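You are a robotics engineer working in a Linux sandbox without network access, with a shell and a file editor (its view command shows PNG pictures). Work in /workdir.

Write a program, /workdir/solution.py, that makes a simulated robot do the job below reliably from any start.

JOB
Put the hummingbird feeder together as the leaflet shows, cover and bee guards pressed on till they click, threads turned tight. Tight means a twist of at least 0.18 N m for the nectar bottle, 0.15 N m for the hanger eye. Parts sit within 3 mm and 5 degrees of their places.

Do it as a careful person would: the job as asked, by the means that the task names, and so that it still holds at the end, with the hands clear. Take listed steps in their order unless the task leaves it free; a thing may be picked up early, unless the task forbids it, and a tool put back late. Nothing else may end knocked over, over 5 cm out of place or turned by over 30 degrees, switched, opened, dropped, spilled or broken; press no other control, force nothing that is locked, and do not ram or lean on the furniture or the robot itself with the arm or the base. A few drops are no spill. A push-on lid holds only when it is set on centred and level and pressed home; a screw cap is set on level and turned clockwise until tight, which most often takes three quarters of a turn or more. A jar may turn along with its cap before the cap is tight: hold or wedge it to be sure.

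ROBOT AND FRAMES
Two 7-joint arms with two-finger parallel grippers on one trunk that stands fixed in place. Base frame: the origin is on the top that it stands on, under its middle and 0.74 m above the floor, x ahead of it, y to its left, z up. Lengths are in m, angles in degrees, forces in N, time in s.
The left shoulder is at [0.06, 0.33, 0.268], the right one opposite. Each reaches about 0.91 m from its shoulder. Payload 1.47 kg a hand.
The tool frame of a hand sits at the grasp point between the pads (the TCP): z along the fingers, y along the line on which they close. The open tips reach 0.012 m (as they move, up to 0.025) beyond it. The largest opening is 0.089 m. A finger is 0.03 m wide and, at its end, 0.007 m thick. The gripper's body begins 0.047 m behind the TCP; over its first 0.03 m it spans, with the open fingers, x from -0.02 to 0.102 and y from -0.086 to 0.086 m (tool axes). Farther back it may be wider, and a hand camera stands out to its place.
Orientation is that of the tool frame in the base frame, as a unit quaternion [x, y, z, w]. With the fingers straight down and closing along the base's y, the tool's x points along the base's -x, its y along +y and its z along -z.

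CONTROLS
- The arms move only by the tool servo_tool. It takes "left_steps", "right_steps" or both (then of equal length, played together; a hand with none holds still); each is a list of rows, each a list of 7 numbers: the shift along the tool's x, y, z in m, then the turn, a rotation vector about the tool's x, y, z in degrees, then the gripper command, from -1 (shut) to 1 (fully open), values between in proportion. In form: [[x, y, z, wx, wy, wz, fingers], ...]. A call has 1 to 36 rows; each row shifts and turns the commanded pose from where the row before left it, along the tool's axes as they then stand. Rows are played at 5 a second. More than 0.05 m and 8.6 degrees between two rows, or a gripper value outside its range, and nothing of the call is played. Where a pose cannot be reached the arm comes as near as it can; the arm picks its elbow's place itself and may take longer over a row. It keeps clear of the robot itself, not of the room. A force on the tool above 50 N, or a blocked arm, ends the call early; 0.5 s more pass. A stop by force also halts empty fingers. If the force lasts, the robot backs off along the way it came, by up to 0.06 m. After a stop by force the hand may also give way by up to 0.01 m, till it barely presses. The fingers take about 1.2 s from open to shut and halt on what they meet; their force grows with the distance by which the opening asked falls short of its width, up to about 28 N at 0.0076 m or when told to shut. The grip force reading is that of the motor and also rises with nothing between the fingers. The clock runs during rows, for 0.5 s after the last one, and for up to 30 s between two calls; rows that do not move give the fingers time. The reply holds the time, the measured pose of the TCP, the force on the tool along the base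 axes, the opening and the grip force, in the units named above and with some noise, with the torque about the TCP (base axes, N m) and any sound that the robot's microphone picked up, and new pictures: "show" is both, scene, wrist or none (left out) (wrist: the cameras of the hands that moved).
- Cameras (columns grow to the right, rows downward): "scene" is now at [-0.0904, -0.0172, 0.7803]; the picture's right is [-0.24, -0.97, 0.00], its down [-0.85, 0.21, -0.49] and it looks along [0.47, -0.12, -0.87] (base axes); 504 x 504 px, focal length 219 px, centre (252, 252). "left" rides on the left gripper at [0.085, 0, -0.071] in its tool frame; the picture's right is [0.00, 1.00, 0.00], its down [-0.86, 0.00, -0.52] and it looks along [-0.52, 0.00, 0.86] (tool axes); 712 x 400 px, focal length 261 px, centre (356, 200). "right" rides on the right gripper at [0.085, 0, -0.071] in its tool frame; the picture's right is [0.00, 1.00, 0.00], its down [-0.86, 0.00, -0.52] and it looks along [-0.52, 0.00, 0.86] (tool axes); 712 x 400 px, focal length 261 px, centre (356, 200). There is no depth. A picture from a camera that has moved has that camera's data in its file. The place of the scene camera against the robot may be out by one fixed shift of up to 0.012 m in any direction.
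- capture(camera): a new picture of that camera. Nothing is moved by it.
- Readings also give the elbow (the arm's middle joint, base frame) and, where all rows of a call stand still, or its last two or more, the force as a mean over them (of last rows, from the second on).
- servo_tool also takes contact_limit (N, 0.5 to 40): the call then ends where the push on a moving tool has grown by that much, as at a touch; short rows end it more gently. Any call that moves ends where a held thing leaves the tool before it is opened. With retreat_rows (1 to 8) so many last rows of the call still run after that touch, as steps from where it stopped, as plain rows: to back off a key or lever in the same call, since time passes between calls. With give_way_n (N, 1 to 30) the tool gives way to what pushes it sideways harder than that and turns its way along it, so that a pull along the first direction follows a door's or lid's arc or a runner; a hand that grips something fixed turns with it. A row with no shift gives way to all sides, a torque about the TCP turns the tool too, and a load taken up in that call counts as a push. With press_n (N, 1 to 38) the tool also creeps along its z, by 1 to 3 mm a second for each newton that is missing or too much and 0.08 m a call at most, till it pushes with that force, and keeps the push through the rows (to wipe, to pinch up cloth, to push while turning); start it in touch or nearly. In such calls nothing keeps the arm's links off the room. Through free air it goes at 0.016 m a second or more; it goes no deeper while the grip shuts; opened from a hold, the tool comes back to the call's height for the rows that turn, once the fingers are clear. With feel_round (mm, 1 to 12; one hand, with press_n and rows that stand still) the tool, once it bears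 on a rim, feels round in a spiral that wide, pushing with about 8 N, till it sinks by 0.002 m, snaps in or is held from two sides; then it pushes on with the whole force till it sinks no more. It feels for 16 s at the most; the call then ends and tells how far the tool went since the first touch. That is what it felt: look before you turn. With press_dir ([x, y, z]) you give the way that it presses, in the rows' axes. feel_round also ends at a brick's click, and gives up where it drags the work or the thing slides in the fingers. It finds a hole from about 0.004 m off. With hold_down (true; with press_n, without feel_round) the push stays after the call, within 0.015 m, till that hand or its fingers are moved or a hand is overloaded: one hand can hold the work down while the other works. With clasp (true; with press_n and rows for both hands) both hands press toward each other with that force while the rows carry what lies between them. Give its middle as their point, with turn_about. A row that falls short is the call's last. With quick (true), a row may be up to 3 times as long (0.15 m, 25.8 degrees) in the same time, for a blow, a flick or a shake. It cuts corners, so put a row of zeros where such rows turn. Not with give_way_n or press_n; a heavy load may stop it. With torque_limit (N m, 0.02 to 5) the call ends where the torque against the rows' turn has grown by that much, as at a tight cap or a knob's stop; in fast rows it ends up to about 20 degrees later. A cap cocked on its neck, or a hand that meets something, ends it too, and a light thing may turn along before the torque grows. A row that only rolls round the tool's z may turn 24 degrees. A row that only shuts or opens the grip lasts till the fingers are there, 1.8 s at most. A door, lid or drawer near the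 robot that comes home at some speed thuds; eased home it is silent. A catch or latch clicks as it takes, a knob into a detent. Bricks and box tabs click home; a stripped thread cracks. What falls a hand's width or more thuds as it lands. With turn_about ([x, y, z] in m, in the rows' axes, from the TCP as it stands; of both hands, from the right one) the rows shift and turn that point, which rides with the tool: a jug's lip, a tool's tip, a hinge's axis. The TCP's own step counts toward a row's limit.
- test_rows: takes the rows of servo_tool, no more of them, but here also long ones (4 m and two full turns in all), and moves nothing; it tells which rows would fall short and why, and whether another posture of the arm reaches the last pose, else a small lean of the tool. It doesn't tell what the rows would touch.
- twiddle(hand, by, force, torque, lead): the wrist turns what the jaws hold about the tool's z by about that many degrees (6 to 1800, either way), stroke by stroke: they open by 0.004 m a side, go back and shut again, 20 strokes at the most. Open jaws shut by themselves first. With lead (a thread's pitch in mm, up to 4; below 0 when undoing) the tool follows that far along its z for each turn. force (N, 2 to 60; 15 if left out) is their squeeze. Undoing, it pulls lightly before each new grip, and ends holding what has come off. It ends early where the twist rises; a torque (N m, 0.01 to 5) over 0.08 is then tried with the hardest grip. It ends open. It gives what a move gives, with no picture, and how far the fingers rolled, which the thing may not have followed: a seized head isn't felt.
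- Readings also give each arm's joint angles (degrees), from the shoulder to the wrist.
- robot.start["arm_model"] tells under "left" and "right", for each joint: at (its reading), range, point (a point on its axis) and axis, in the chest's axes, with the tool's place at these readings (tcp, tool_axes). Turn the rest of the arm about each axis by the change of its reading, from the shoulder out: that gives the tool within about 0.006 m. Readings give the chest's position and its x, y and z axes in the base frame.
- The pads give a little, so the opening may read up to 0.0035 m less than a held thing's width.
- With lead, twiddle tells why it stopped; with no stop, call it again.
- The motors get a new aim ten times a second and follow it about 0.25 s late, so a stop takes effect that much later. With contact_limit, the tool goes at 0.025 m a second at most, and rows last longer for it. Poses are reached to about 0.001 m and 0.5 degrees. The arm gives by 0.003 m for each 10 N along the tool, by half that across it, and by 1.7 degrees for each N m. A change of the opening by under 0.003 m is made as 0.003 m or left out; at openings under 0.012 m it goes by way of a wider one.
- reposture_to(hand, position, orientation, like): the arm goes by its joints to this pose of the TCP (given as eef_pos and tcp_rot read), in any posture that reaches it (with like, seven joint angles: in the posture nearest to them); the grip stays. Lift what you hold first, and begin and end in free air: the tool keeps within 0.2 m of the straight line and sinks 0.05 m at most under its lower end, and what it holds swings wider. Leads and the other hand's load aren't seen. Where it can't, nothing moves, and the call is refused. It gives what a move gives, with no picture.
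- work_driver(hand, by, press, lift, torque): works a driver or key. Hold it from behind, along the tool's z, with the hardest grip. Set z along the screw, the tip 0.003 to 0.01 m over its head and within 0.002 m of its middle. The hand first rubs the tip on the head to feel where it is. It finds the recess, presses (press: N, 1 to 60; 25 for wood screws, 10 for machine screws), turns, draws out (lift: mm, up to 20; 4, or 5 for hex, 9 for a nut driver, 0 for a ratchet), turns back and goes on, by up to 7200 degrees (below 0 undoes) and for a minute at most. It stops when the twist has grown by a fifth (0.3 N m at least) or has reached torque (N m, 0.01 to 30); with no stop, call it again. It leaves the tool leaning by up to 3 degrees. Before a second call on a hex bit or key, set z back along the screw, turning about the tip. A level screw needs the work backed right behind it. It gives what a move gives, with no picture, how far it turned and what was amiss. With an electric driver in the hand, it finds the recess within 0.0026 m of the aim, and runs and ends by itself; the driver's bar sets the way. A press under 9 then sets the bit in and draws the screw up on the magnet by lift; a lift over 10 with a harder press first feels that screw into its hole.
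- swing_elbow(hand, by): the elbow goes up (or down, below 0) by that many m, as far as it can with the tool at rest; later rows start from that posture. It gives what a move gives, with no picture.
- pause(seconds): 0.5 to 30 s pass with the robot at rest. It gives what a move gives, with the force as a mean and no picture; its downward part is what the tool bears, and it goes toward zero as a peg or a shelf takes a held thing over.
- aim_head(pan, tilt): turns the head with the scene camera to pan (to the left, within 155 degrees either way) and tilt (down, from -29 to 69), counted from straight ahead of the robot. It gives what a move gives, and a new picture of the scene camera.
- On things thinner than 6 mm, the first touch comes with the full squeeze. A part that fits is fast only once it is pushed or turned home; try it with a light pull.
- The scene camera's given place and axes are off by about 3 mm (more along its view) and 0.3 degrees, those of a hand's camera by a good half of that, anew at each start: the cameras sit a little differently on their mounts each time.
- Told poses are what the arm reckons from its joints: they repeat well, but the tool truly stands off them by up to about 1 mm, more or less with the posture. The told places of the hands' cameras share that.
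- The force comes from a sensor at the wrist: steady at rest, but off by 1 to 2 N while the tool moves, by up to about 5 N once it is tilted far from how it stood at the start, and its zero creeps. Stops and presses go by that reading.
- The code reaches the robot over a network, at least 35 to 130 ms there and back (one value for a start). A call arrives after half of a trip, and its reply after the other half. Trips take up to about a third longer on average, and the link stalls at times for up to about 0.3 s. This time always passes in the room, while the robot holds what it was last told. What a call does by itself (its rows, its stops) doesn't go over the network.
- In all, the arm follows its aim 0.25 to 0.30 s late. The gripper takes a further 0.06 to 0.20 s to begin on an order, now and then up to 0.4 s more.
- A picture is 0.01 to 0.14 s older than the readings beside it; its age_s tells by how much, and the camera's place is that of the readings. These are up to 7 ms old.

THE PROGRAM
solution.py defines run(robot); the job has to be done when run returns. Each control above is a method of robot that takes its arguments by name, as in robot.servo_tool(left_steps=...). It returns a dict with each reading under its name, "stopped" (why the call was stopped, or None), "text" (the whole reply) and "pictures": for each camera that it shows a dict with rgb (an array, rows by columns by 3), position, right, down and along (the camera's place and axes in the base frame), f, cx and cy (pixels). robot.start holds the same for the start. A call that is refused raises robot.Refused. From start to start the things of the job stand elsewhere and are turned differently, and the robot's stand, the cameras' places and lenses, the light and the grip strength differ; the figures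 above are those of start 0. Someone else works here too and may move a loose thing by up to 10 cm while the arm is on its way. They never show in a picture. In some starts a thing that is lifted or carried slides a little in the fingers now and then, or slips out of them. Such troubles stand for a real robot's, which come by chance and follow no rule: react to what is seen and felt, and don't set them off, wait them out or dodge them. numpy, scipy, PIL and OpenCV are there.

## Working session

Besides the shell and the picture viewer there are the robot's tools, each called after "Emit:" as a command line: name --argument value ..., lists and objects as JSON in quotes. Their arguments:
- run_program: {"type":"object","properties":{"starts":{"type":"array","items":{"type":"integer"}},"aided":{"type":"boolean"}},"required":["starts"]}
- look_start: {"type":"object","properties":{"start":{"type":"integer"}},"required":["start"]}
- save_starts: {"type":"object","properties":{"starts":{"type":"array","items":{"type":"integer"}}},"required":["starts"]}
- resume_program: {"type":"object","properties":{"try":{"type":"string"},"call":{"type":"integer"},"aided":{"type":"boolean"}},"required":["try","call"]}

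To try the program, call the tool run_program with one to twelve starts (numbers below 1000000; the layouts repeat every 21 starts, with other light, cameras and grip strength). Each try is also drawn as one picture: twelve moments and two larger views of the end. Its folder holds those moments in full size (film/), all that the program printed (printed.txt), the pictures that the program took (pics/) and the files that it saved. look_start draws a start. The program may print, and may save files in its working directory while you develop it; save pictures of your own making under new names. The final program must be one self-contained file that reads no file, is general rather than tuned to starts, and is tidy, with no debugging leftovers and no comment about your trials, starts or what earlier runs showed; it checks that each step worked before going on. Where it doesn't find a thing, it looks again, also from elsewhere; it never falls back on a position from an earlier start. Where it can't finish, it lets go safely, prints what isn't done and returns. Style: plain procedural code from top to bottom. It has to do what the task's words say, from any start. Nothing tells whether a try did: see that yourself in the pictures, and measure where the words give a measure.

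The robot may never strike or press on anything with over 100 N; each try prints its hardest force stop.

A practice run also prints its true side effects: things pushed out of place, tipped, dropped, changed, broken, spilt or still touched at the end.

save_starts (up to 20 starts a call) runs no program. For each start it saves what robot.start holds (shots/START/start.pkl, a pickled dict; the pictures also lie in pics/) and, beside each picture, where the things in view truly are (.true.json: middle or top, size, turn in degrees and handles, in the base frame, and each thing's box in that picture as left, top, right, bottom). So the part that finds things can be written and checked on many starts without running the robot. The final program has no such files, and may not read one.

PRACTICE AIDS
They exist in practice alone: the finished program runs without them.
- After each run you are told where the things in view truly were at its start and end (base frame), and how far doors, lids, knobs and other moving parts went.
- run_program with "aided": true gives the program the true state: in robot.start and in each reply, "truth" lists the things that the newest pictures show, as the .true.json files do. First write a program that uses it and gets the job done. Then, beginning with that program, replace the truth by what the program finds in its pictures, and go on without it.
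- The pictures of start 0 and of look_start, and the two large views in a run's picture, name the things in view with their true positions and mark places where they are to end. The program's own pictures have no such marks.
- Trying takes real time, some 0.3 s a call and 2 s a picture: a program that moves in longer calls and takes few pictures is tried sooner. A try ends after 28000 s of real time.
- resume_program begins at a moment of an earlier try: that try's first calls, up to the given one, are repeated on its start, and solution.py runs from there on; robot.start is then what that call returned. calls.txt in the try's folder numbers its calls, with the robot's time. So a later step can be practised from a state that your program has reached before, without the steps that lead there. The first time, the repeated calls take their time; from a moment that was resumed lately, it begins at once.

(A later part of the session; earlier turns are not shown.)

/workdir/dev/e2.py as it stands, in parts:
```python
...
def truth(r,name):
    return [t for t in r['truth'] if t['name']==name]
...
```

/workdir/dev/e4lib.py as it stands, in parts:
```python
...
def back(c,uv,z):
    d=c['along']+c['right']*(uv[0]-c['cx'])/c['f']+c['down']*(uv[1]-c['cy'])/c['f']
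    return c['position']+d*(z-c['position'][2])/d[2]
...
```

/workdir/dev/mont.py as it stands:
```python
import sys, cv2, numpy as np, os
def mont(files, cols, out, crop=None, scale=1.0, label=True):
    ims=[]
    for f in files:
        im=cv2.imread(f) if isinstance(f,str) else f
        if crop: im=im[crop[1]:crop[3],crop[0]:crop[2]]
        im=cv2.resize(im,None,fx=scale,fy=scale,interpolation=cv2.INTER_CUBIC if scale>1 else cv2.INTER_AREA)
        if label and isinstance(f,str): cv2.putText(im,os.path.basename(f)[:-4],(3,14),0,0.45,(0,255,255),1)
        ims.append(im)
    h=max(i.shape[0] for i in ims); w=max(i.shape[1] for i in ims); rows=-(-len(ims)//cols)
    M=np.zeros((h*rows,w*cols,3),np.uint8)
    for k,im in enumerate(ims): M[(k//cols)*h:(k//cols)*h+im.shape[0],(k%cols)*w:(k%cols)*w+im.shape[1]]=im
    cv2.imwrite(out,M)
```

View /workdir/tmp/m.png

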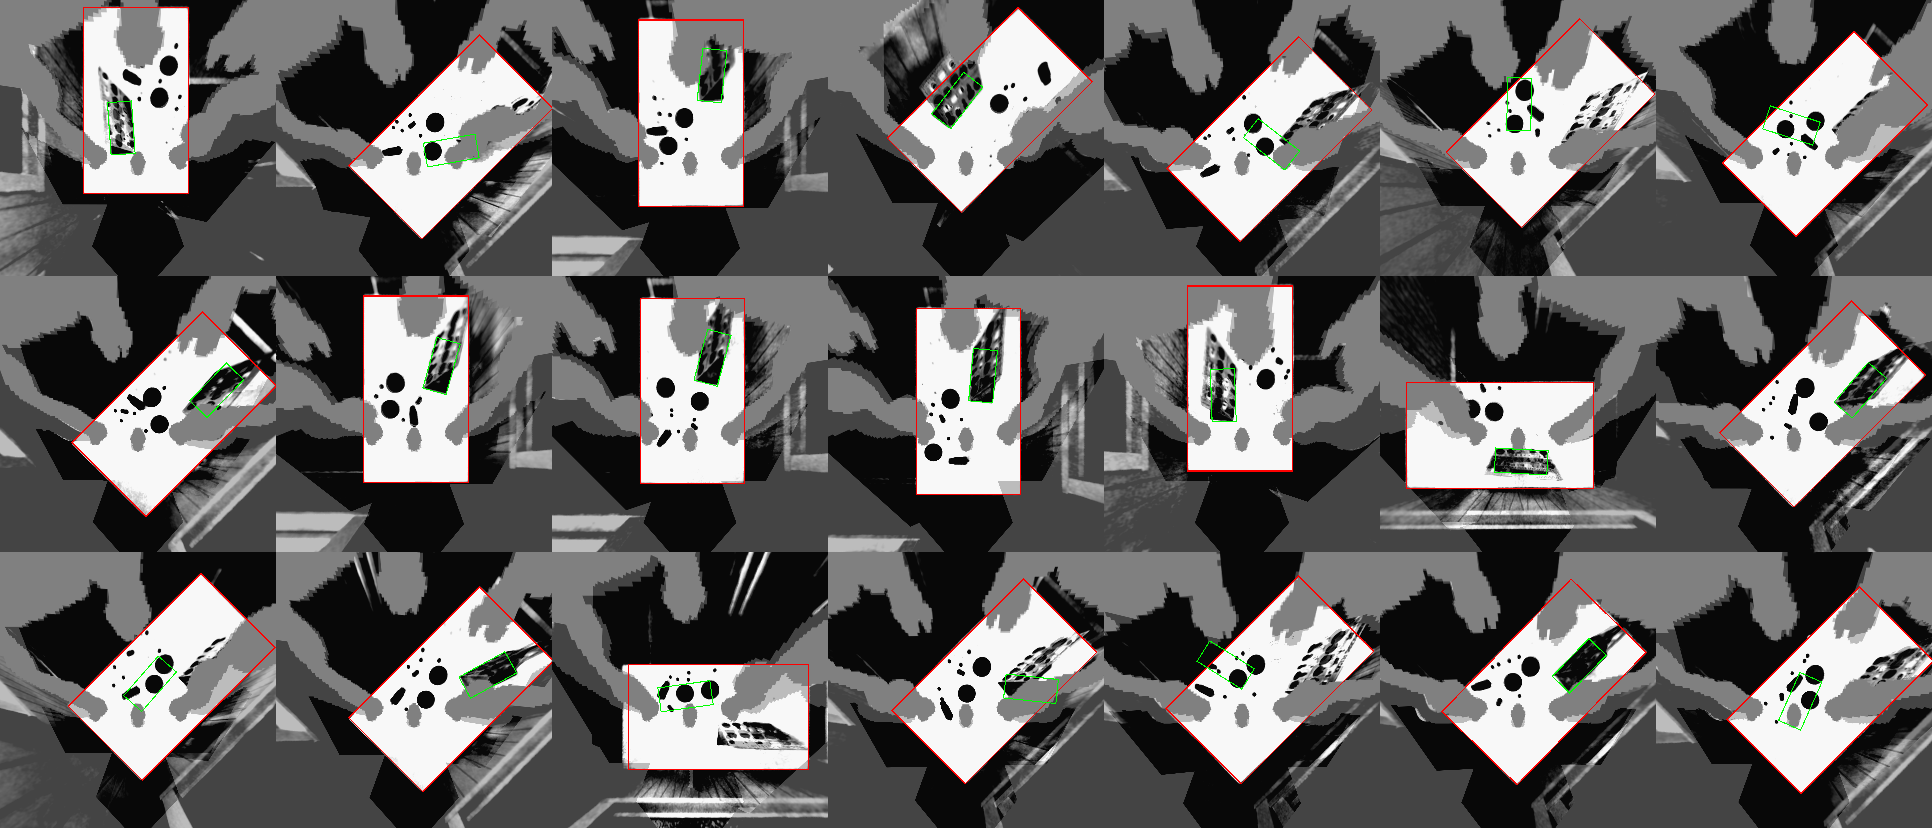

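```bash
cd /workdir; ls; ls src dev
```

```text
dev
pics
runs
shots
solution.py
src
start0
tmp
dev:
__pycache__
base0.py
body.py
data.py
e1.py
e10.py
e2.py
e3.py
e3lib.py
e4.py
e4lib.py
e5.py
e6.py
e7.py
e8.py
e9.py
fing.py
kin.py
kin_test.py
load.py
meas.py
mont.py
ortho.py
prof.py
t.py
t_room.py

src:
00_head.py
10_arm.py
20_parts.py
30_view.py
35_room.py
```

```bash
cd /workdir; cat src/00_head.py src/10_arm.py src/20_parts.py
```

```text
"""Assembles the hummingbird feeder: ring, cover, flowers, bee guards, bottle, ant moat, hanger eye.

Lengths are in metres and angles in radians unless a name or a comment says otherwise. A pose is a 4 x 4 matrix
in the base frame. A part's own frame sits in the middle of its underside, with z up its axis.
"""
from types import SimpleNamespace

import cv2
import numpy as np
from scipy import ndimage
from scipy.optimize import least_squares
from scipy.sparse.csgraph import dijkstra
from scipy.spatial.transform import Rotation

HANDS = ('left', 'right')
OTHER = {'left': 'right', 'right': 'left'}
MM = 0.001
DEG = np.pi / 180
UP = np.array([0., 0, 1])
FIFTH = 72 * DEG

S = SimpleNamespace()


class Setback(Exception):
    """An attempt went wrong and has to be begun again."""


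# ---------------------------------------------------------------- poses

def turn_about_axis(axis, angle):
    """Rotation matrices about a coordinate axis (0, 1, 2) for an angle or an array of angles."""
    angle = np.asarray(angle, float)
    i, j = (axis + 1) % 3, (axis + 2) % 3
    R = np.zeros(angle.shape + (3, 3))
    R[..., axis, axis] = 1
    R[..., i, i] = R[..., j, j] = np.cos(angle)
    R[..., j, i] = np.sin(angle)
    R[..., i, j] = -R[..., j, i]
    return R


def pose(position, axes=np.eye(3)):
    T = np.eye(4)
    T[:3, :3], T[:3, 3] = axes, position
    return T


def upright(position, yaw=0.0):
    return pose(position, turn_about_axis(2, yaw))


def shifted(T, by):
    return pose(T[:3, 3] + by, T[:3, :3])


def carried(T, points):
    """Points given in the frame T, in the frame that T is given in."""
    return np.asarray(points) @ T[:3, :3].T + T[:3, 3]


def heading(yaw):
    return np.stack([np.cos(yaw), np.sin(yaw), np.zeros_like(yaw)], -1)


def yaw_of(vector):
    return np.arctan2(vector[1], vector[0])


def wrapped(angle, period=2 * np.pi):
    return (angle + period / 2) % period - period / 2


def flat_distance(a, b):
    return np.linalg.norm((np.asarray(a) - b)[..., :2], axis=-1)


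def tool_axes(yaw, lean=0.0):
    """Fingers down with the camera side toward yaw; a positive lean raises the camera side."""
    return turn_about_axis(2, yaw) @ turn_about_axis(1, -lean) @ np.diag([1., -1, -1])


def circle(radius, z=0.0, n=24):
    return radius * heading(np.arange(n) * 2 * np.pi / n) + z * UP


# ---------------------------------------------------------------- the arms

SHOULDER = {'left': np.array([0.06, 0.33, 0.268]), 'right': np.array([0.06, -0.33, 0.268])}
JOINT_SIGN = {'left': np.array([-1, 1, -1, 1, -1, 1, -1.]), 'right': np.ones(7)}
JOINT_MIN = np.radians([-175, -116, -175, -3, -175, -95, -175])
JOINT_MAX = np.radians([175, 118, 175, 181, 175, 178, 175])
JOINT_AXIS = [2, 1, 2, 1, 2, 1, 2]
JOINT_STEP = np.array([[0, 0, 0], [0, 0, 0], [0, 0, 0], [0.0525, 0, 0.293], [-0.0775, 0, 0.3425], [0, 0, 0],
                       [-0.076, 0, 0.097]])
FLANGE_TO_TCP = 0.1498
TOOL_FLIP = np.diag([-1., -1, 1])
WIDE_OPEN = 0.0888


def link_frames(hand, q):
    """Origins (n, 8, 3) and axes (n, 8, 3, 3) of the seven links and the tool, for postures q (n, 7)."""
    q = np.atleast_2d(q) * JOINT_SIGN[hand]
    P, R = np.zeros((len(q), 8, 3)), np.zeros((len(q), 8, 3, 3))
    p, r = SHOULDER[hand], np.eye(3)
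    for j in range(7):
        p = p + r @ JOINT_STEP[j]
        r = r @ turn_about_axis(JOINT_AXIS[j], q[:, j])
        P[:, j], R[:, j] = p, r
    P[:, 7], R[:, 7] = p + r[:, :, 2] * FLANGE_TO_TCP, r @ TOOL_FLIP
    return P, R


def tool_at(hand, q):
    P, R = link_frames(hand, q)
    return pose(P[0, 7], R[0, 7])


def postures_for(hand, T):
    """The postures that put the tool at T, sampled along the last joint."""
    q7 = np.radians(np.arange(-174, 174.1, 1.5))
    R6 = T[:3, :3] @ TOOL_FLIP @ turn_about_axis(2, -q7)
    wrist = T[:3, 3] - T[:3, 2] * FLANGE_TO_TCP - R6 @ JOINT_STEP[6] - SHOULDER[hand]
    upper, fore = JOINT_STEP[3], JOINT_STEP[4]
    a, b = np.linalg.norm(upper), np.linalg.norm(fore)
    cosine = ((wrist ** 2).sum(axis=1) - a * a - b * b) / (2 * a * b)
    ok = np.abs(cosine) < 1
    q7, R6, wrist = q7[ok], R6[ok], wrist[ok]
    q4 = np.arccos(cosine[ok]) + np.arctan2(upper[0], upper[2]) - np.arctan2(fore[0], fore[2])
    R4 = turn_about_axis(1, q4)
    w5 = np.einsum('nji,j->ni', R4, upper) + fore
    w6 = np.einsum('nji,nj->ni', R6, wrist)
    sine = -w6[:, 1] / w5[:, 0]
    ok = np.abs(sine) < 1
    found = []
    for q5 in (np.arcsin(sine[ok]), np.pi - np.arcsin(sine[ok])):
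        q6 = np.arctan2(w5[ok, 0] * np.cos(q5), w5[ok, 2]) - np.arctan2(w6[ok, 0], w6[ok, 2])
        R3 = R6[ok] @ (R4[ok] @ turn_about_axis(2, q5) @ turn_about_axis(1, q6)).transpose(0, 2, 1)
        for s in (1, -1):
            q2 = s * np.arccos(np.clip(R3[:, 2, 2], -1, 1))
            q1 = np.arctan2(s * R3[:, 1, 2], s * R3[:, 0, 2])
            q3 = np.arctan2(s * R3[:, 2, 1], -s * R3[:, 2, 0])
            found.append(np.column_stack([q1, q2, q3, q4[ok], q5, q6, q7[ok]]))
    q = (np.vstack(found) * JOINT_SIGN[hand] - JOINT_MIN) % (2 * np.pi) + JOINT_MIN
    return q[(q < JOINT_MAX).all(axis=1)]


def tip_reach(opening):
    """How far the fingertips stand beyond the TCP."""
    return np.sqrt(0.055 ** 2 - (opening - 0.0178) ** 2 / 4) - 0.030


def chain(*knots):
    """Spheres (x, y, z, radius) strung along a line through such knots, which are given in mm."""
    knots = np.array(knots, float)
    parts = [knots[:1]]
    for a, b in zip(knots, knots[1:]):
        n = int(np.ceil(np.linalg.norm(b[:3] - a[:3]) / min(a[3], b[3])))
        parts.append(np.linspace(a, b, n + 1)[1:])
    return np.vstack(parts) * MM


LINK_SPHERES = [
    chain((0, 0, -75, 52), (0, -25, 0, 54), (0, 30, 0, 54)),
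    chain((0, 78, -5, 48), (0, 72, 100, 48), (0, 0, 110, 52), (0, 0, 190, 50)),
    chain((5, 5, 235, 50), (52, 25, 293, 50), (52, -30, 293, 50)),
    chain((0, -65, 0, 46), (-70, -60, 60, 44), (-77, -15, 95, 50), (-77, 0, 170, 46)),
    chain((0, 0, -130, 46), (0, 0, -100, 46), (0, -45, -60, 40), (0, -45, 0, 42)),
    chain((0, 15, 0, 46), (-76, 0, -5, 46), (-76, 0, 70, 42)),
]
HAND_SPHERES = np.vstack([chain((0, 0, -135, 40), (0, -22, -104, 38), (0, 22, -104, 38)),
                          chain((0, -40, -68, 23), (0, 40, -68, 23)),
                          chain((40, 0, -110, 14), (68, 0, -90, 14)), chain((83, 0, -76, 26))])
FIXED_SPHERES = np.vstack(
    [chain((0, 0, 15, 48), (0, 0, 70, 42), (-5, 0, 125, 22), (-150, 0, 740, 20)), chain((-130, 0, 820, 70)),
     chain((30, 0, 90, 28), (-65, 0, 80, 32))]
    + [chain((60, y, -12, 66), (60, y, 50, 52), (60, y, 140, 52)) for y in (330, -330)]
    + [chain((-15, y, 30, 28)) for y in (330, -330)])


def finger_spheres(opening):
    """Spheres round both fingers and their links, in the tool's frame."""
    tip, half = tip_reach(opening) / MM, opening / 2 / MM
    one = [(x, half + 3.5, tip - back, 5) for x in (-11, 0, 11) for back in (4, 13)]
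    one += [(x, half + 5, tip - 25, 8) for x in (-8, 8)]
    one += [(0, half + 10, tip - 42, 17), (0, 0.75 * half + 30, tip - 68, 22)]
    return np.vstack([one, np.array(one) * [1, -1, 1, 1]]) * MM


def arm_spheres(hand, q, tool_spheres):
    """Centres (n, m, 3), radii (m) and link numbers (m) of an arm's spheres and of those that ride on its tool."""
    P, R = link_frames(hand, q)
    mirror = [1, JOINT_SIGN[hand][0], 1, 1]
    groups = [(j, spheres * mirror) for j, spheres in enumerate(LINK_SPHERES)] + [(7, tool_spheres)]
    centres = [P[:, j, None] + spheres[:, :3] @ R[:, j].transpose(0, 2, 1) for j, spheres in groups]
    return (np.concatenate(centres, axis=1), np.concatenate([spheres[:, 3] for _, spheres in groups]),
            np.concatenate([np.full(len(spheres), j) for j, spheres in groups]))


def standing_spheres(hand, q):
    centres, radii, _ = arm_spheres(hand, q, np.vstack([HAND_SPHERES, finger_spheres(WIDE_OPEN)]))
    return np.column_stack([centres[0], radii])


def joints(hand):
    return np.radians(S.reading[hand + '_joint angles'])


def tool(hand):
    return pose(S.reading[hand + '_eef_pos'], Rotation.from_quat(S.reading[hand + '_tcp_rot']).as_matrix())


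def opening(hand):
    return S.reading[hand + '_gripper_width']


# ---------------------------------------------------------------- the parts

def solid(*profile):
    """Points round a convex solid of revolution, from (radius, height) pairs in mm."""
    return np.vstack([circle(r, z, 48) for r, z in profile]) * MM


EYE_LOOP = np.vstack([circle(14.5, 0, 24), circle(13, 2, 24), circle(13, -2, 24)])[:, [0, 2, 1]] * MM + 39.5 * MM * UP
STUD = solid((4, 135), (4, 151))
SOLIDS = {
    'basin': [solid((67, 0), (67, 8.5)), solid((60, 8.5), (60, 32.5), (58.5, 34))],
    'ring': [solid((90.5, 0), (90.5, 8))],
    'cover': [solid((65, 0), (65, 13), (63, 15)), solid((24.6, 15), (24.6, 36))],
    'flower': [solid((14.5, 5), (14.5, 8))],
    'guard': [solid((8, 0), (8, 11), (5.5, 14))],
    'bottle': [solid((18.5, 0), (18.5, 27)), solid((18.5, 27), (26, 43), (26, 83), (26, 127), (19, 135))],
    'moat': [solid((27, 0), (27, 14))],
    'eye': [solid((11, 0), (11, 29.5)), EYE_LOOP],
}
COLOUR = {'basin': 'red', 'ring': 'green', 'cover': 'red', 'flower': 'white', 'guard': 'yellow', 'bottle': 'red',
          'moat': 'green', 'eye': 'yellow'}
RADIUS = {kind: np.linalg.norm(np.vstack(s)[:, :2], axis=1).max() for kind, s in SOLIDS.items()}
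HEIGHT = {kind: np.vstack(s)[:, 2].max() for kind, s in SOLIDS.items()}
LYING_HEIGHT = {'bottle': 26 * MM, 'eye': 11 * MM, 'guard': 8 * MM}
PORT_CIRCLE = 46 * MM
LEAFLET = np.array([0.21, 0.0965, 0.265])
LEAFLET_RIDGE = 0.056


def lying(kind, middle, direction):
    """The pose of a part on its side, with its axis toward the direction and its x axis level."""
    along = heading(direction)
    position = np.r_[middle[:2], LYING_HEIGHT[kind]] - along * HEIGHT[kind] / 2
    return pose(position, np.column_stack([np.cross(UP, along), UP, along]))


def stands(T):
    return T[2, 2] > 0.7


def middle_of(kind, T):
    return carried(T, HEIGHT[kind] / 2 * UP)


def leaflet_faces(T):
    """The faces of the leaflet's wedge as rows (nx, ny, nz, d), with n . p + d below zero inside."""
    length, depth, height = LEAFLET
    faces = [(1, 0, 0, -length), (-1, 0, 0, -length), (0, 0, 1, -height), (0, 1, 0, -depth), (0, -1, 0, -depth),
             (0, -height, depth + LEAFLET_RIDGE, -height * depth), (0, height, depth - LEAFLET_RIDGE, -height * depth)]
    faces = np.array(faces) / np.linalg.norm(np.array(faces)[:, :3], axis=1)[:, None]
    return faces @ np.linalg.inv(T)


def inside_table(points):
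    """How far points lie inside the table's nearest edge."""
    return (S.table[:, 2] - np.asarray(points)[..., :2] @ S.table[:, :2].T).min(axis=-1)
```

```bash
cd /workdir; cat src/30_view.py src/35_room.py dev/load.py dev/data.py dev/t_room.py
```

```text
# ---------------------------------------------------------------- pictures

CAMERA_MOUNT = pose([0.085, 0, -0.071], np.array([[0, 1, 0], [-0.85627, 0, -0.51653], [-0.51653, 0, 0.85627]]).T)
MASK_STEP = 4


def project(view, points):
    d = (np.asarray(points) - view.pose[:3, 3]) @ view.pose[:3, :3]
    return view.centre + view.f * d[..., :2] / np.maximum(d[..., 2:], 1e-3)


def rays(view, pixels):
    """Unit vectors through pixels (column, row)."""
    d = (pixels - view.centre) / view.f @ view.pose[:3, :2].T + view.pose[:3, 2]
    return d / np.linalg.norm(d, axis=-1, keepdims=True)


def on_level(view, pixels, z):
    """Where the rays through pixels come down to the height z."""
    d = rays(view, np.asarray(pixels, float))
    return view.pose[:3, 3] + d * (z - view.pose[2, 3]) / np.minimum(d[..., 2:], -1e-3)


def sample(image, pixels, outside=None):
    """An image's values at a two-dimensional array of pixels; beyond its border, outside or else the border's."""
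    pixels = np.clip(pixels, -9, 9999).astype(np.float32)
    border = cv2.BORDER_REPLICATE if outside is None else cv2.BORDER_CONSTANT
    return cv2.remap(image.astype(np.float32, copy=False), pixels, None, cv2.INTER_LINEAR, borderMode=border,
                     borderValue=float(outside or 0))


def level_grid(middle, half, step):
    """A square of points round a middle, at its height; x grows with the row and y with the column."""
    ticks = np.arange(-half, half + step / 2, step)
    x, y = np.meshgrid(ticks, ticks, indexing='ij')
    return np.stack([x, y, 0 * x], -1) + middle


def hits_spheres(origin, directions, spheres):
    to = (spheres[:, :3] - origin).astype(np.float32)
    cone = np.sqrt(np.maximum((to ** 2).sum(axis=1) - spheres[:, 3] ** 2, 0)).astype(np.float32)
    return (directions.astype(np.float32) @ to.T > cone).any(axis=-1)


def hits_faces(origins, directions, faces, margin=0.0):
    """Which rays pass through the convex body with these faces before they reach the table."""
    height = origins @ faces[:, :3].T + faces[:, 3] - margin
    rate = directions @ faces[:, :3].T
    at = -height / np.where(rate == 0, 1e-9, rate)
    enter = np.where(rate < 0, at, 0).max(axis=-1)
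    leave = np.where(rate >= 0, at, 9).min(axis=-1)
    return enter < np.minimum(leave, origins[..., 2] / np.maximum(-directions[..., 2], 1e-3))


def silhouette(view, solids, T, shape=None, corner=(0, 0), zoom=1):
    """The pixels that convex solids at the pose T cover, in the picture or in a window of it."""
    mask = np.zeros(shape or view.rgb.shape[:2], np.uint8)
    for points in solids:
        points = carried(T, points)
        points = points[(points - view.pose[:3, 3]) @ view.pose[:3, 2] > 0.015]
        if len(points) > 2:
            pixels = (project(view, points) - corner) * zoom
            cv2.fillConvexPoly(mask, cv2.convexHull(np.round(pixels * 8).astype(np.int32)), 1, shift=3)
    return mask.astype(bool)


def read_view(camera, picture):
    """A picture with its camera's pose, what the robot hides in it, and its colours relative to the table's."""
    view = SimpleNamespace(camera=camera, f=picture['f'], centre=np.array([picture['cx'], picture['cy']]) - 0.5,
                           rgb=np.asarray(picture['rgb'], np.float32))
    spheres = [FIXED_SPHERES] + [standing_spheres(hand, joints(hand)) for hand in HANDS if hand != camera]
    if camera in HANDS:
        view.tool = tool(camera)
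        view.pose = view.tool @ S.mount[camera]
        centres, radii, _ = arm_spheres(camera, joints(camera), finger_spheres(opening(camera)))
        spheres.append(np.column_stack([centres[0], radii]))
    else:
        view.pose = pose(picture['position'], np.array([picture['right'], picture['down'], picture['along']]).T)
    origin, spheres = view.pose[:3, 3], np.vstack(spheres)
    spheres[:, 3] += np.minimum(0.02 * np.linalg.norm(spheres[:, :3] - origin, axis=1), 0.012)
    spheres = spheres[np.linalg.norm(spheres[:, :3] - origin, axis=1) > spheres[:, 3] + 0.02]
    rows, columns = view.rgb.shape[:2]
    pixels = np.stack(np.meshgrid(np.arange(0, columns, MASK_STEP), np.arange(0, rows, MASK_STEP)), -1) + 1.5
    directions = rays(view, pixels)
    hidden = hits_spheres(origin, directions, spheres)
    if S.leaflet is not None:
        hidden |= hits_faces(origin, directions, leaflet_faces(S.leaflet), 0.012)
    coarse = cv2.resize(view.rgb, hidden.shape[::-1], interpolation=cv2.INTER_AREA)
    greyish = (coarse.min(axis=2) > 40) & (coarse.max(axis=2) < 1.45 * coarse.min(axis=2))
    tabletop = coarse[greyish & ~hidden & (inside_table(on_level(view, pixels, 0)) > 0.01)]
    if len(tabletop) > 30:
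        S.table_colour[camera] = np.median(tabletop / tabletop.mean(axis=1)[:, None], axis=0) * np.median(tabletop)
    view.rgb = view.rgb / S.table_colour[camera].astype(np.float32)
    view.hidden = cv2.resize(hidden.astype(np.uint8), (columns, rows), interpolation=cv2.INTER_NEAREST) > 0
    return view


def strength(view, colour):
    """A mix of the colour channels that is high on things of this colour and low on the table."""
    weights = {'red': (1, -1, 0), 'green': (-1, 1.5, -0.5), 'yellow': (0, 1, -1), 'white': (0, 0, 1)}[colour]
    return view.rgb @ np.array(weights, np.float32)


def colour_mask(view, colour):
    red, green, blue = np.moveaxis(cv2.GaussianBlur(view.rgb, (0, 0), 0.6) + 0.08, 2, 0)
    if colour == 'red':
        return (red > 1.25 * green) & (green < 1.25 * blue + 0.1 * (red - green))
    if colour == 'green':
        return (green > 1.12 * red) & (green > 1.1 * blue)
    if colour == 'yellow':
        return (green > 1.3 * blue) & (red > 0.98 * green) & (red < 2 * green)
    size = 2 * int(view.f * 0.045 / view.pose[2, 3] / 2) + 3
    ground = cv2.morphologyEx(cv2.blur(blue, (3, 3)), cv2.MORPH_OPEN, np.ones((size, size)))
    return (blue > 1.22 * ground) & (blue > 0.7) & (red < 1.3 * blue)


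# ---------------------------------------------------------------- the table and the leaflet

MAP_HALF, MAP_STEP = 1.5, 0.01


def table_votes(view, points):
    """1 where points of the table's plane show its colour, -1 where they show a warmer one, 0 where unseen."""
    rgb = cv2.GaussianBlur(view.rgb, (0, 0), 1.2) + 0.02
    votes = np.clip(2.5 - 33 * np.log(rgb[..., 0] / rgb[..., 2]), -1, 1)
    votes[view.hidden] = 0
    return sample(votes, project(view, points), 0)


def find_table(views):
    """The table's edges as rows (nx, ny, d): the rectangle round the robot that holds most of the table's colour."""
    grid = level_grid(np.zeros(3), MAP_HALF, MAP_STEP)
    votes = np.clip(sum(table_votes(view, grid) for view in views) / 2, -1, 1) - 0.05
    middle, best = len(grid) // 2, (-np.inf, None)
    for yaw in np.arange(0, 90, 0.75) * DEG:
        turned = sample(votes, (grid @ turn_about_axis(2, yaw).T)[..., 1::-1] / MAP_STEP + middle, -1)
        low, high = [middle - 10] * 2, [middle + 10] * 2
        for axis in (0, 1) * 3:
            strip = np.take(turned, range(low[1 - axis], high[1 - axis]), axis=1 - axis).sum(axis=1 - axis)
            total = np.r_[0, np.cumsum(strip)]
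            low[axis], high[axis] = total[:middle].argmin(), middle + total[middle:].argmax()
        score = turned[low[0]:high[0], low[1]:high[1]].sum()
        if score > best[0]:
            reach = np.r_[np.array(high) - middle - 0.5, middle - np.array(low) + 0.5] * MAP_STEP
            best = score, np.column_stack([heading(yaw + np.arange(4) * 90 * DEG)[:, :2], reach])
    return best[1]


def find_leaflet(views):
    """The pose of the wedge that best explains what hides the table's colour."""
    grid = level_grid(np.zeros(3), MAP_HALF, 1.5 * MAP_STEP)
    votes = np.array([table_votes(view, grid) for view in views])
    on_table = inside_table(grid) > 0.02
    seen = (votes != 0) & on_table
    origins = np.repeat([view.pose[:3, 3] for view in views], seen.sum(axis=(1, 2)), axis=0)
    directions = np.vstack([grid[where] for where in seen]) - origins
    directions /= np.linalg.norm(directions, axis=1)[:, None]
    gains = -votes[seen]

    def gain(x, step=1):
        faces = leaflet_faces(upright([x[0], x[1], 0], x[2]))
        return gains[::step][hits_faces(origins[::step], directions[::step], faces)].sum()

    covered = ndimage.uniform_filter(np.where(on_table, -votes.mean(axis=0), -1), 7)
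    places = grid[::2, ::2][covered[::2, ::2] > 0.5 * covered.max()]
    places = places[::1 + len(places) // 80]
    starts = sorted((np.r_[p[:2], yaw] for p in places for yaw in np.arange(0, 360, 20) * DEG),
                    key=lambda x: -gain(x, 23))
    fits = []
    for x in starts[:5]:
        for size, step in ((4, 7), (2, 7), (1, 3), (0.4, 1)):
            moves = np.vstack([np.zeros(3), np.eye(3), -np.eye(3)]) * [0.01, 0.01, 2 * DEG] * size
            for _ in range(12):
                move = max(moves, key=lambda m: gain(x + m, step))
                x = x + move
                if not move.any():
                    break
        fits.append(x)
    x = max(fits, key=gain)
    return upright([x[0], x[1], 0], x[2])


import glob, sys
sys.path.insert(0,'/workdir/dev')
for _f in sorted(glob.glob('/workdir/src/[0-9]*.py')): exec(compile(open(_f).read(),_f,'exec'))
from data import TRUTH, views as rawviews
from mont import mont
import time, pickle
np.set_printoptions(precision=3,suppress=True,linewidth=170)
def blank():
    S.mount={h:CAMERA_MOUNT for h in HANDS}; S.leaflet=None
    S.table=np.array([[1,0,0.3],[0,1,0.25],[-1,0,0.15],[0,-1,0.25]]); S.table_colour={c:np.full(3,120.) for c in ('scene',)+HANDS}
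def getviews(L,idx):
    out=[]; V=rawviews(L)
    for i in idx:
        c,r,t=V[i]; S.reading=r; out.append(read_view(c['name'],c))
    return out
import pickle, glob, json, numpy as np
def rundir(L): return glob.glob(f'/workdir/runs/01[56]_start{42+L}')[0]
def views(L):
    out=[]
    for f in sorted(glob.glob(rundir(L)+'/p0*.pkl')):
        c,r,t=pickle.load(open(f,'rb')); c={k:(np.array(v) if k in('position','right','down','along') else v) for k,v in c.items()}
        c['name']=f.split('_')[-1][:-4]; out.append((c,r,t))
    return out
SHORT={'feeder basin':'basin','perch ring':'ring','feeder flower':'flower','ant moat':'moat','feeder cover':'cover','bee guard':'guard','nectar bottle':'bottle','hanger eye':'eye','leaflet':'leaflet'}
if __name__=='__main__':
    T={}
    for L in range(21):
        al=[t for c,r,tt in views(L) for t in (tt or [])]
        for s in (L,L+21):
            for f in glob.glob(f'/workdir/shots/{s}/pics/*.true.json'):
                j=json.load(open(f)); al+= j if isinstance(j,list) else j['things']
        u=[]
        for t in al:
            if not any(t['name']==v['name'] and np.linalg.norm(np.array(t['centre'])-v['centre'])<0.01 for v in u): u.append(t)
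        T[L]=[dict(kind=SHORT[t['name']],p=np.array(t['centre']),yaw=t['yaw'],size=t['size']) for t in u]
        print(L,len(u),[(t['p'][:2].tolist(),t['yaw'],t['size']) for t in T[L] if t['kind']=='leaflet'])
    pickle.dump(T,open('/workdir/tmp/truth.pkl','wb'))
else:
    TRUTH=pickle.load(open('/workdir/tmp/truth.pkl','rb'))
exec(open('/workdir/dev/load.py').read())
ims=[]; ROOM={}
for L in range(21):
    blank(); t0=time.time(); V=getviews(L,(0,3,4,5)); t1=time.time()
    S.table=find_table(V); t2=time.time(); V=getviews(L,(0,3,4,5)); lf=find_leaflet(V); t3=time.time()
    t=[t for t in TRUTH[L] if t['kind']=='leaflet']
    e=((lf[:2,3]-t[0]['p'][:2])*1000,np.degrees(wrapped(yaw_of(lf[:3,0])-t[0]['yaw']*DEG))) if t else None
    print(L,np.degrees(yaw_of(S.table[0])).round(1),S.table[:,2],S.table[:2,2]+S.table[2:,2],e,'%.1f %.1f %.1f'%(t1-t0,t2-t1,t3-t2))
    ROOM[L]=(S.table,lf)
    grid=level_grid(np.array([0.2,0,0]),1.1,0.008)
    v=np.clip(sum(table_votes(v,grid) for v in V)/2,-1,1); im=cv2.cvtColor((128+v*120).astype(np.uint8),cv2.COLOR_GRAY2BGR)
    im[np.abs(inside_table(grid))<0.005]=(0,0,255); F=leaflet_faces(lf); im[np.abs((grid@F[:,:3].T+F[:,3]).max(-1))<0.004]=(0,255,0)
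    ims.append(im[::-1,::-1].copy())
mont(ims,7,'/workdir/tmp/m.png'); pickle.dump(ROOM,open('/workdir/tmp/room.pkl','wb'))
```

```bash
cd /workdir; cat dev/mont.py; cat > dev/t_show.py <<'E'
exec(open('/workdir/dev/load.py').read())
ims=[]
for L in map(int,sys.argv[1].split(',')):
    V=rawviews(L)
    for i in map(int,sys.argv[2].split(',')):
        im=np.array(V[i][0]['rgb'])[...,::-1]
        ims.append(cv2.resize(im,(int(im.shape[1]*400/im.shape[0]),400)) if im.shape[0]!=400 else im)
mont(ims,int(sys.argv[3]),'/workdir/tmp/m.png')
E
python dev/t_show.py 0,2,10,12 0,3,4,5 4; python - <<'E'
import pickle,numpy as np
T=pickle.load(open('/workdir/tmp/truth.pkl','rb')); R=pickle.load(open('/workdir/tmp/room.pkl','rb'))
for L in range(21):
    t=[t for t in T[L] if t['kind']=='leaflet']; tab=R[L][0]
    if t:
        p=t[0]['p']; y=np.radians(t[0]['yaw']); back=np.array([-np.sin(y),np.cos(y)])
        k=np.argmax(tab[:,:2]@back)
        print(L,p[:2].round(2),round(t[0]['yaw']),'back dir',np.degrees(np.arctan2(back[1],back[0])).round(),'edge normal',np.degrees(np.arctan2(tab[k,1],tab[k,0])).round(),'dist',(tab[k,2]-tab[k,:2]@p[:2]).round(3),tab[:,2].round(2), 'basin',[t['p'][:2].round(2) for t in T[L] if t['kind']=='basin'])
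E
```

```text
import sys, cv2, numpy as np, os
def mont(files, cols, out, crop=None, scale=1.0, label=True):
    ims=[]
    for f in files:
        im=cv2.imread(f) if isinstance(f,str) else f
        if crop: im=im[crop[1]:crop[3],crop[0]:crop[2]]
        im=cv2.resize(im,None,fx=scale,fy=scale,interpolation=cv2.INTER_CUBIC if scale>1 else cv2.INTER_AREA)
        if label and isinstance(f,str): cv2.putText(im,os.path.basename(f)[:-4],(3,14),0,0.45,(0,255,255),1)
        ims.append(im)
    h=max(i.shape[0] for i in ims); w=max(i.shape[1] for i in ims); rows=-(-len(ims)//cols)
    M=np.zeros((h*rows,w*cols,3),np.uint8)
    for k,im in enumerate(ims): M[(k//cols)*h:(k//cols)*h+im.shape[0],(k%cols)*w:(k%cols)*w+im.shape[1]]=im
    cv2.imwrite(out,M)
0 [0.28 0.13] 5 back dir 95.0 edge normal 90.0 dist 0.303 [1.25 0.44 0.24 0.4 ] basin [array([ 0.51, -0.17])]
1 [ 0.25 -0.55] 130 back dir -140.0 edge normal -135.0 dist 0.264 [0.36 0.38 0.48 1.1 ] basin [array([ 0.31, -0.16])]
2 [ 0.7  -0.16] -175 back dir -85.0 edge normal -90.0 dist 0.267 [1.14 0.42 0.34 0.42] basin [array([0.35, 0.04])]
3 [0.5  0.06] -39 back dir 51.0 edge normal 45.0 dist 0.193 [0.58 0.3  0.26 1.18] basin [array([ 0.21, -0.46])]
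4 [ 0.29 -0.5 ] 138 back dir -132.0 edge normal -135.0 dist 0.284 [0.4  0.46 0.44 1.03] basin [array([ 0.32, -0.09])]
5 [ 0.3  -0.52] 148 back dir -122.0 edge normal -135.0 dist 0.222 [0.46 0.34 0.38 1.16] basin [array([ 0.56, -0.05])]
6 [ 0.35 -0.52] 134 back dir -136.0 edge normal -135.0 dist 0.308 [0.4  0.4  0.42 1.08] basin [array([ 0.33, -0.18])]
7 [ 0.32 -0.56] 139 back dir -131.0 edge normal -135.0 dist 0.315 [0.36 0.4  0.48 1.08] basin [array([ 0.33, -0.12])]
8 [ 0.58 -0.21] 166 back dir -104.0 edge normal -90.0 dist 0.226 [1.14 0.4  0.34 0.44] basin [array([0.44, 0.15])]
9 [ 0.66 -0.16] 171 back dir -99.0 edge normal -90.0 dist 0.27 [1.12 0.4  0.36 0.44] basin [array([0.41, 0.2 ])]
10 [ 0.5  -0.13] 176 back dir -94.0 edge normal -90.0 dist 0.306 [1.04 0.4  0.44 0.44] basin [array([0.31, 0.13])]
11 [0.36 0.14] -5 back dir 85.0 edge normal 90.0 dist 0.291 [1.23 0.44 0.26 0.4 ] basin [array([ 0.48, -0.19])]
13 [ 0.38 -0.51] 139 back dir -131.0 edge normal -135.0 dist 0.29 [0.46 0.38 0.38 1.1 ] basin [array([ 0.39, -0.08])]
14 [ 0.39 -0.53] 135 back dir -135.0 edge normal -135.0 dist 0.298 [0.44 0.34 0.4  1.16] basin [array([ 0.4, -0.2])]
15 [ 0.32 -0.59] 116 back dir -154.0 edge normal -135.0 dist 0.293 [0.36 0.38 0.48 1.1 ] basin [array([ 0.31, -0.19])]
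17 [ 0.33 -0.46] 131 back dir -139.0 edge normal -135.0 dist 0.29 [0.44 0.4  0.38 1.1 ] basin [array([ 0.38, -0.12])]
18 [ 0.32 -0.52] 150 back dir -120.0 edge normal -135.0 dist 0.245 [0.46 0.4  0.38 1.1 ] basin [array([ 0.39, -0.11])]
19 [ 0.4 -0.5] 133 back dir -137.0 edge normal -134.0 dist 0.308 [0.46 0.4  0.38 1.08] basin [array([ 0.38, -0.11])]
20 [ 0.24 -0.6 ] 140 back dir -130.0 edge normal -135.0 dist 0.233 [0.36 0.4  0.48 1.1 ] basin [array([ 0.32, -0.17])]
```

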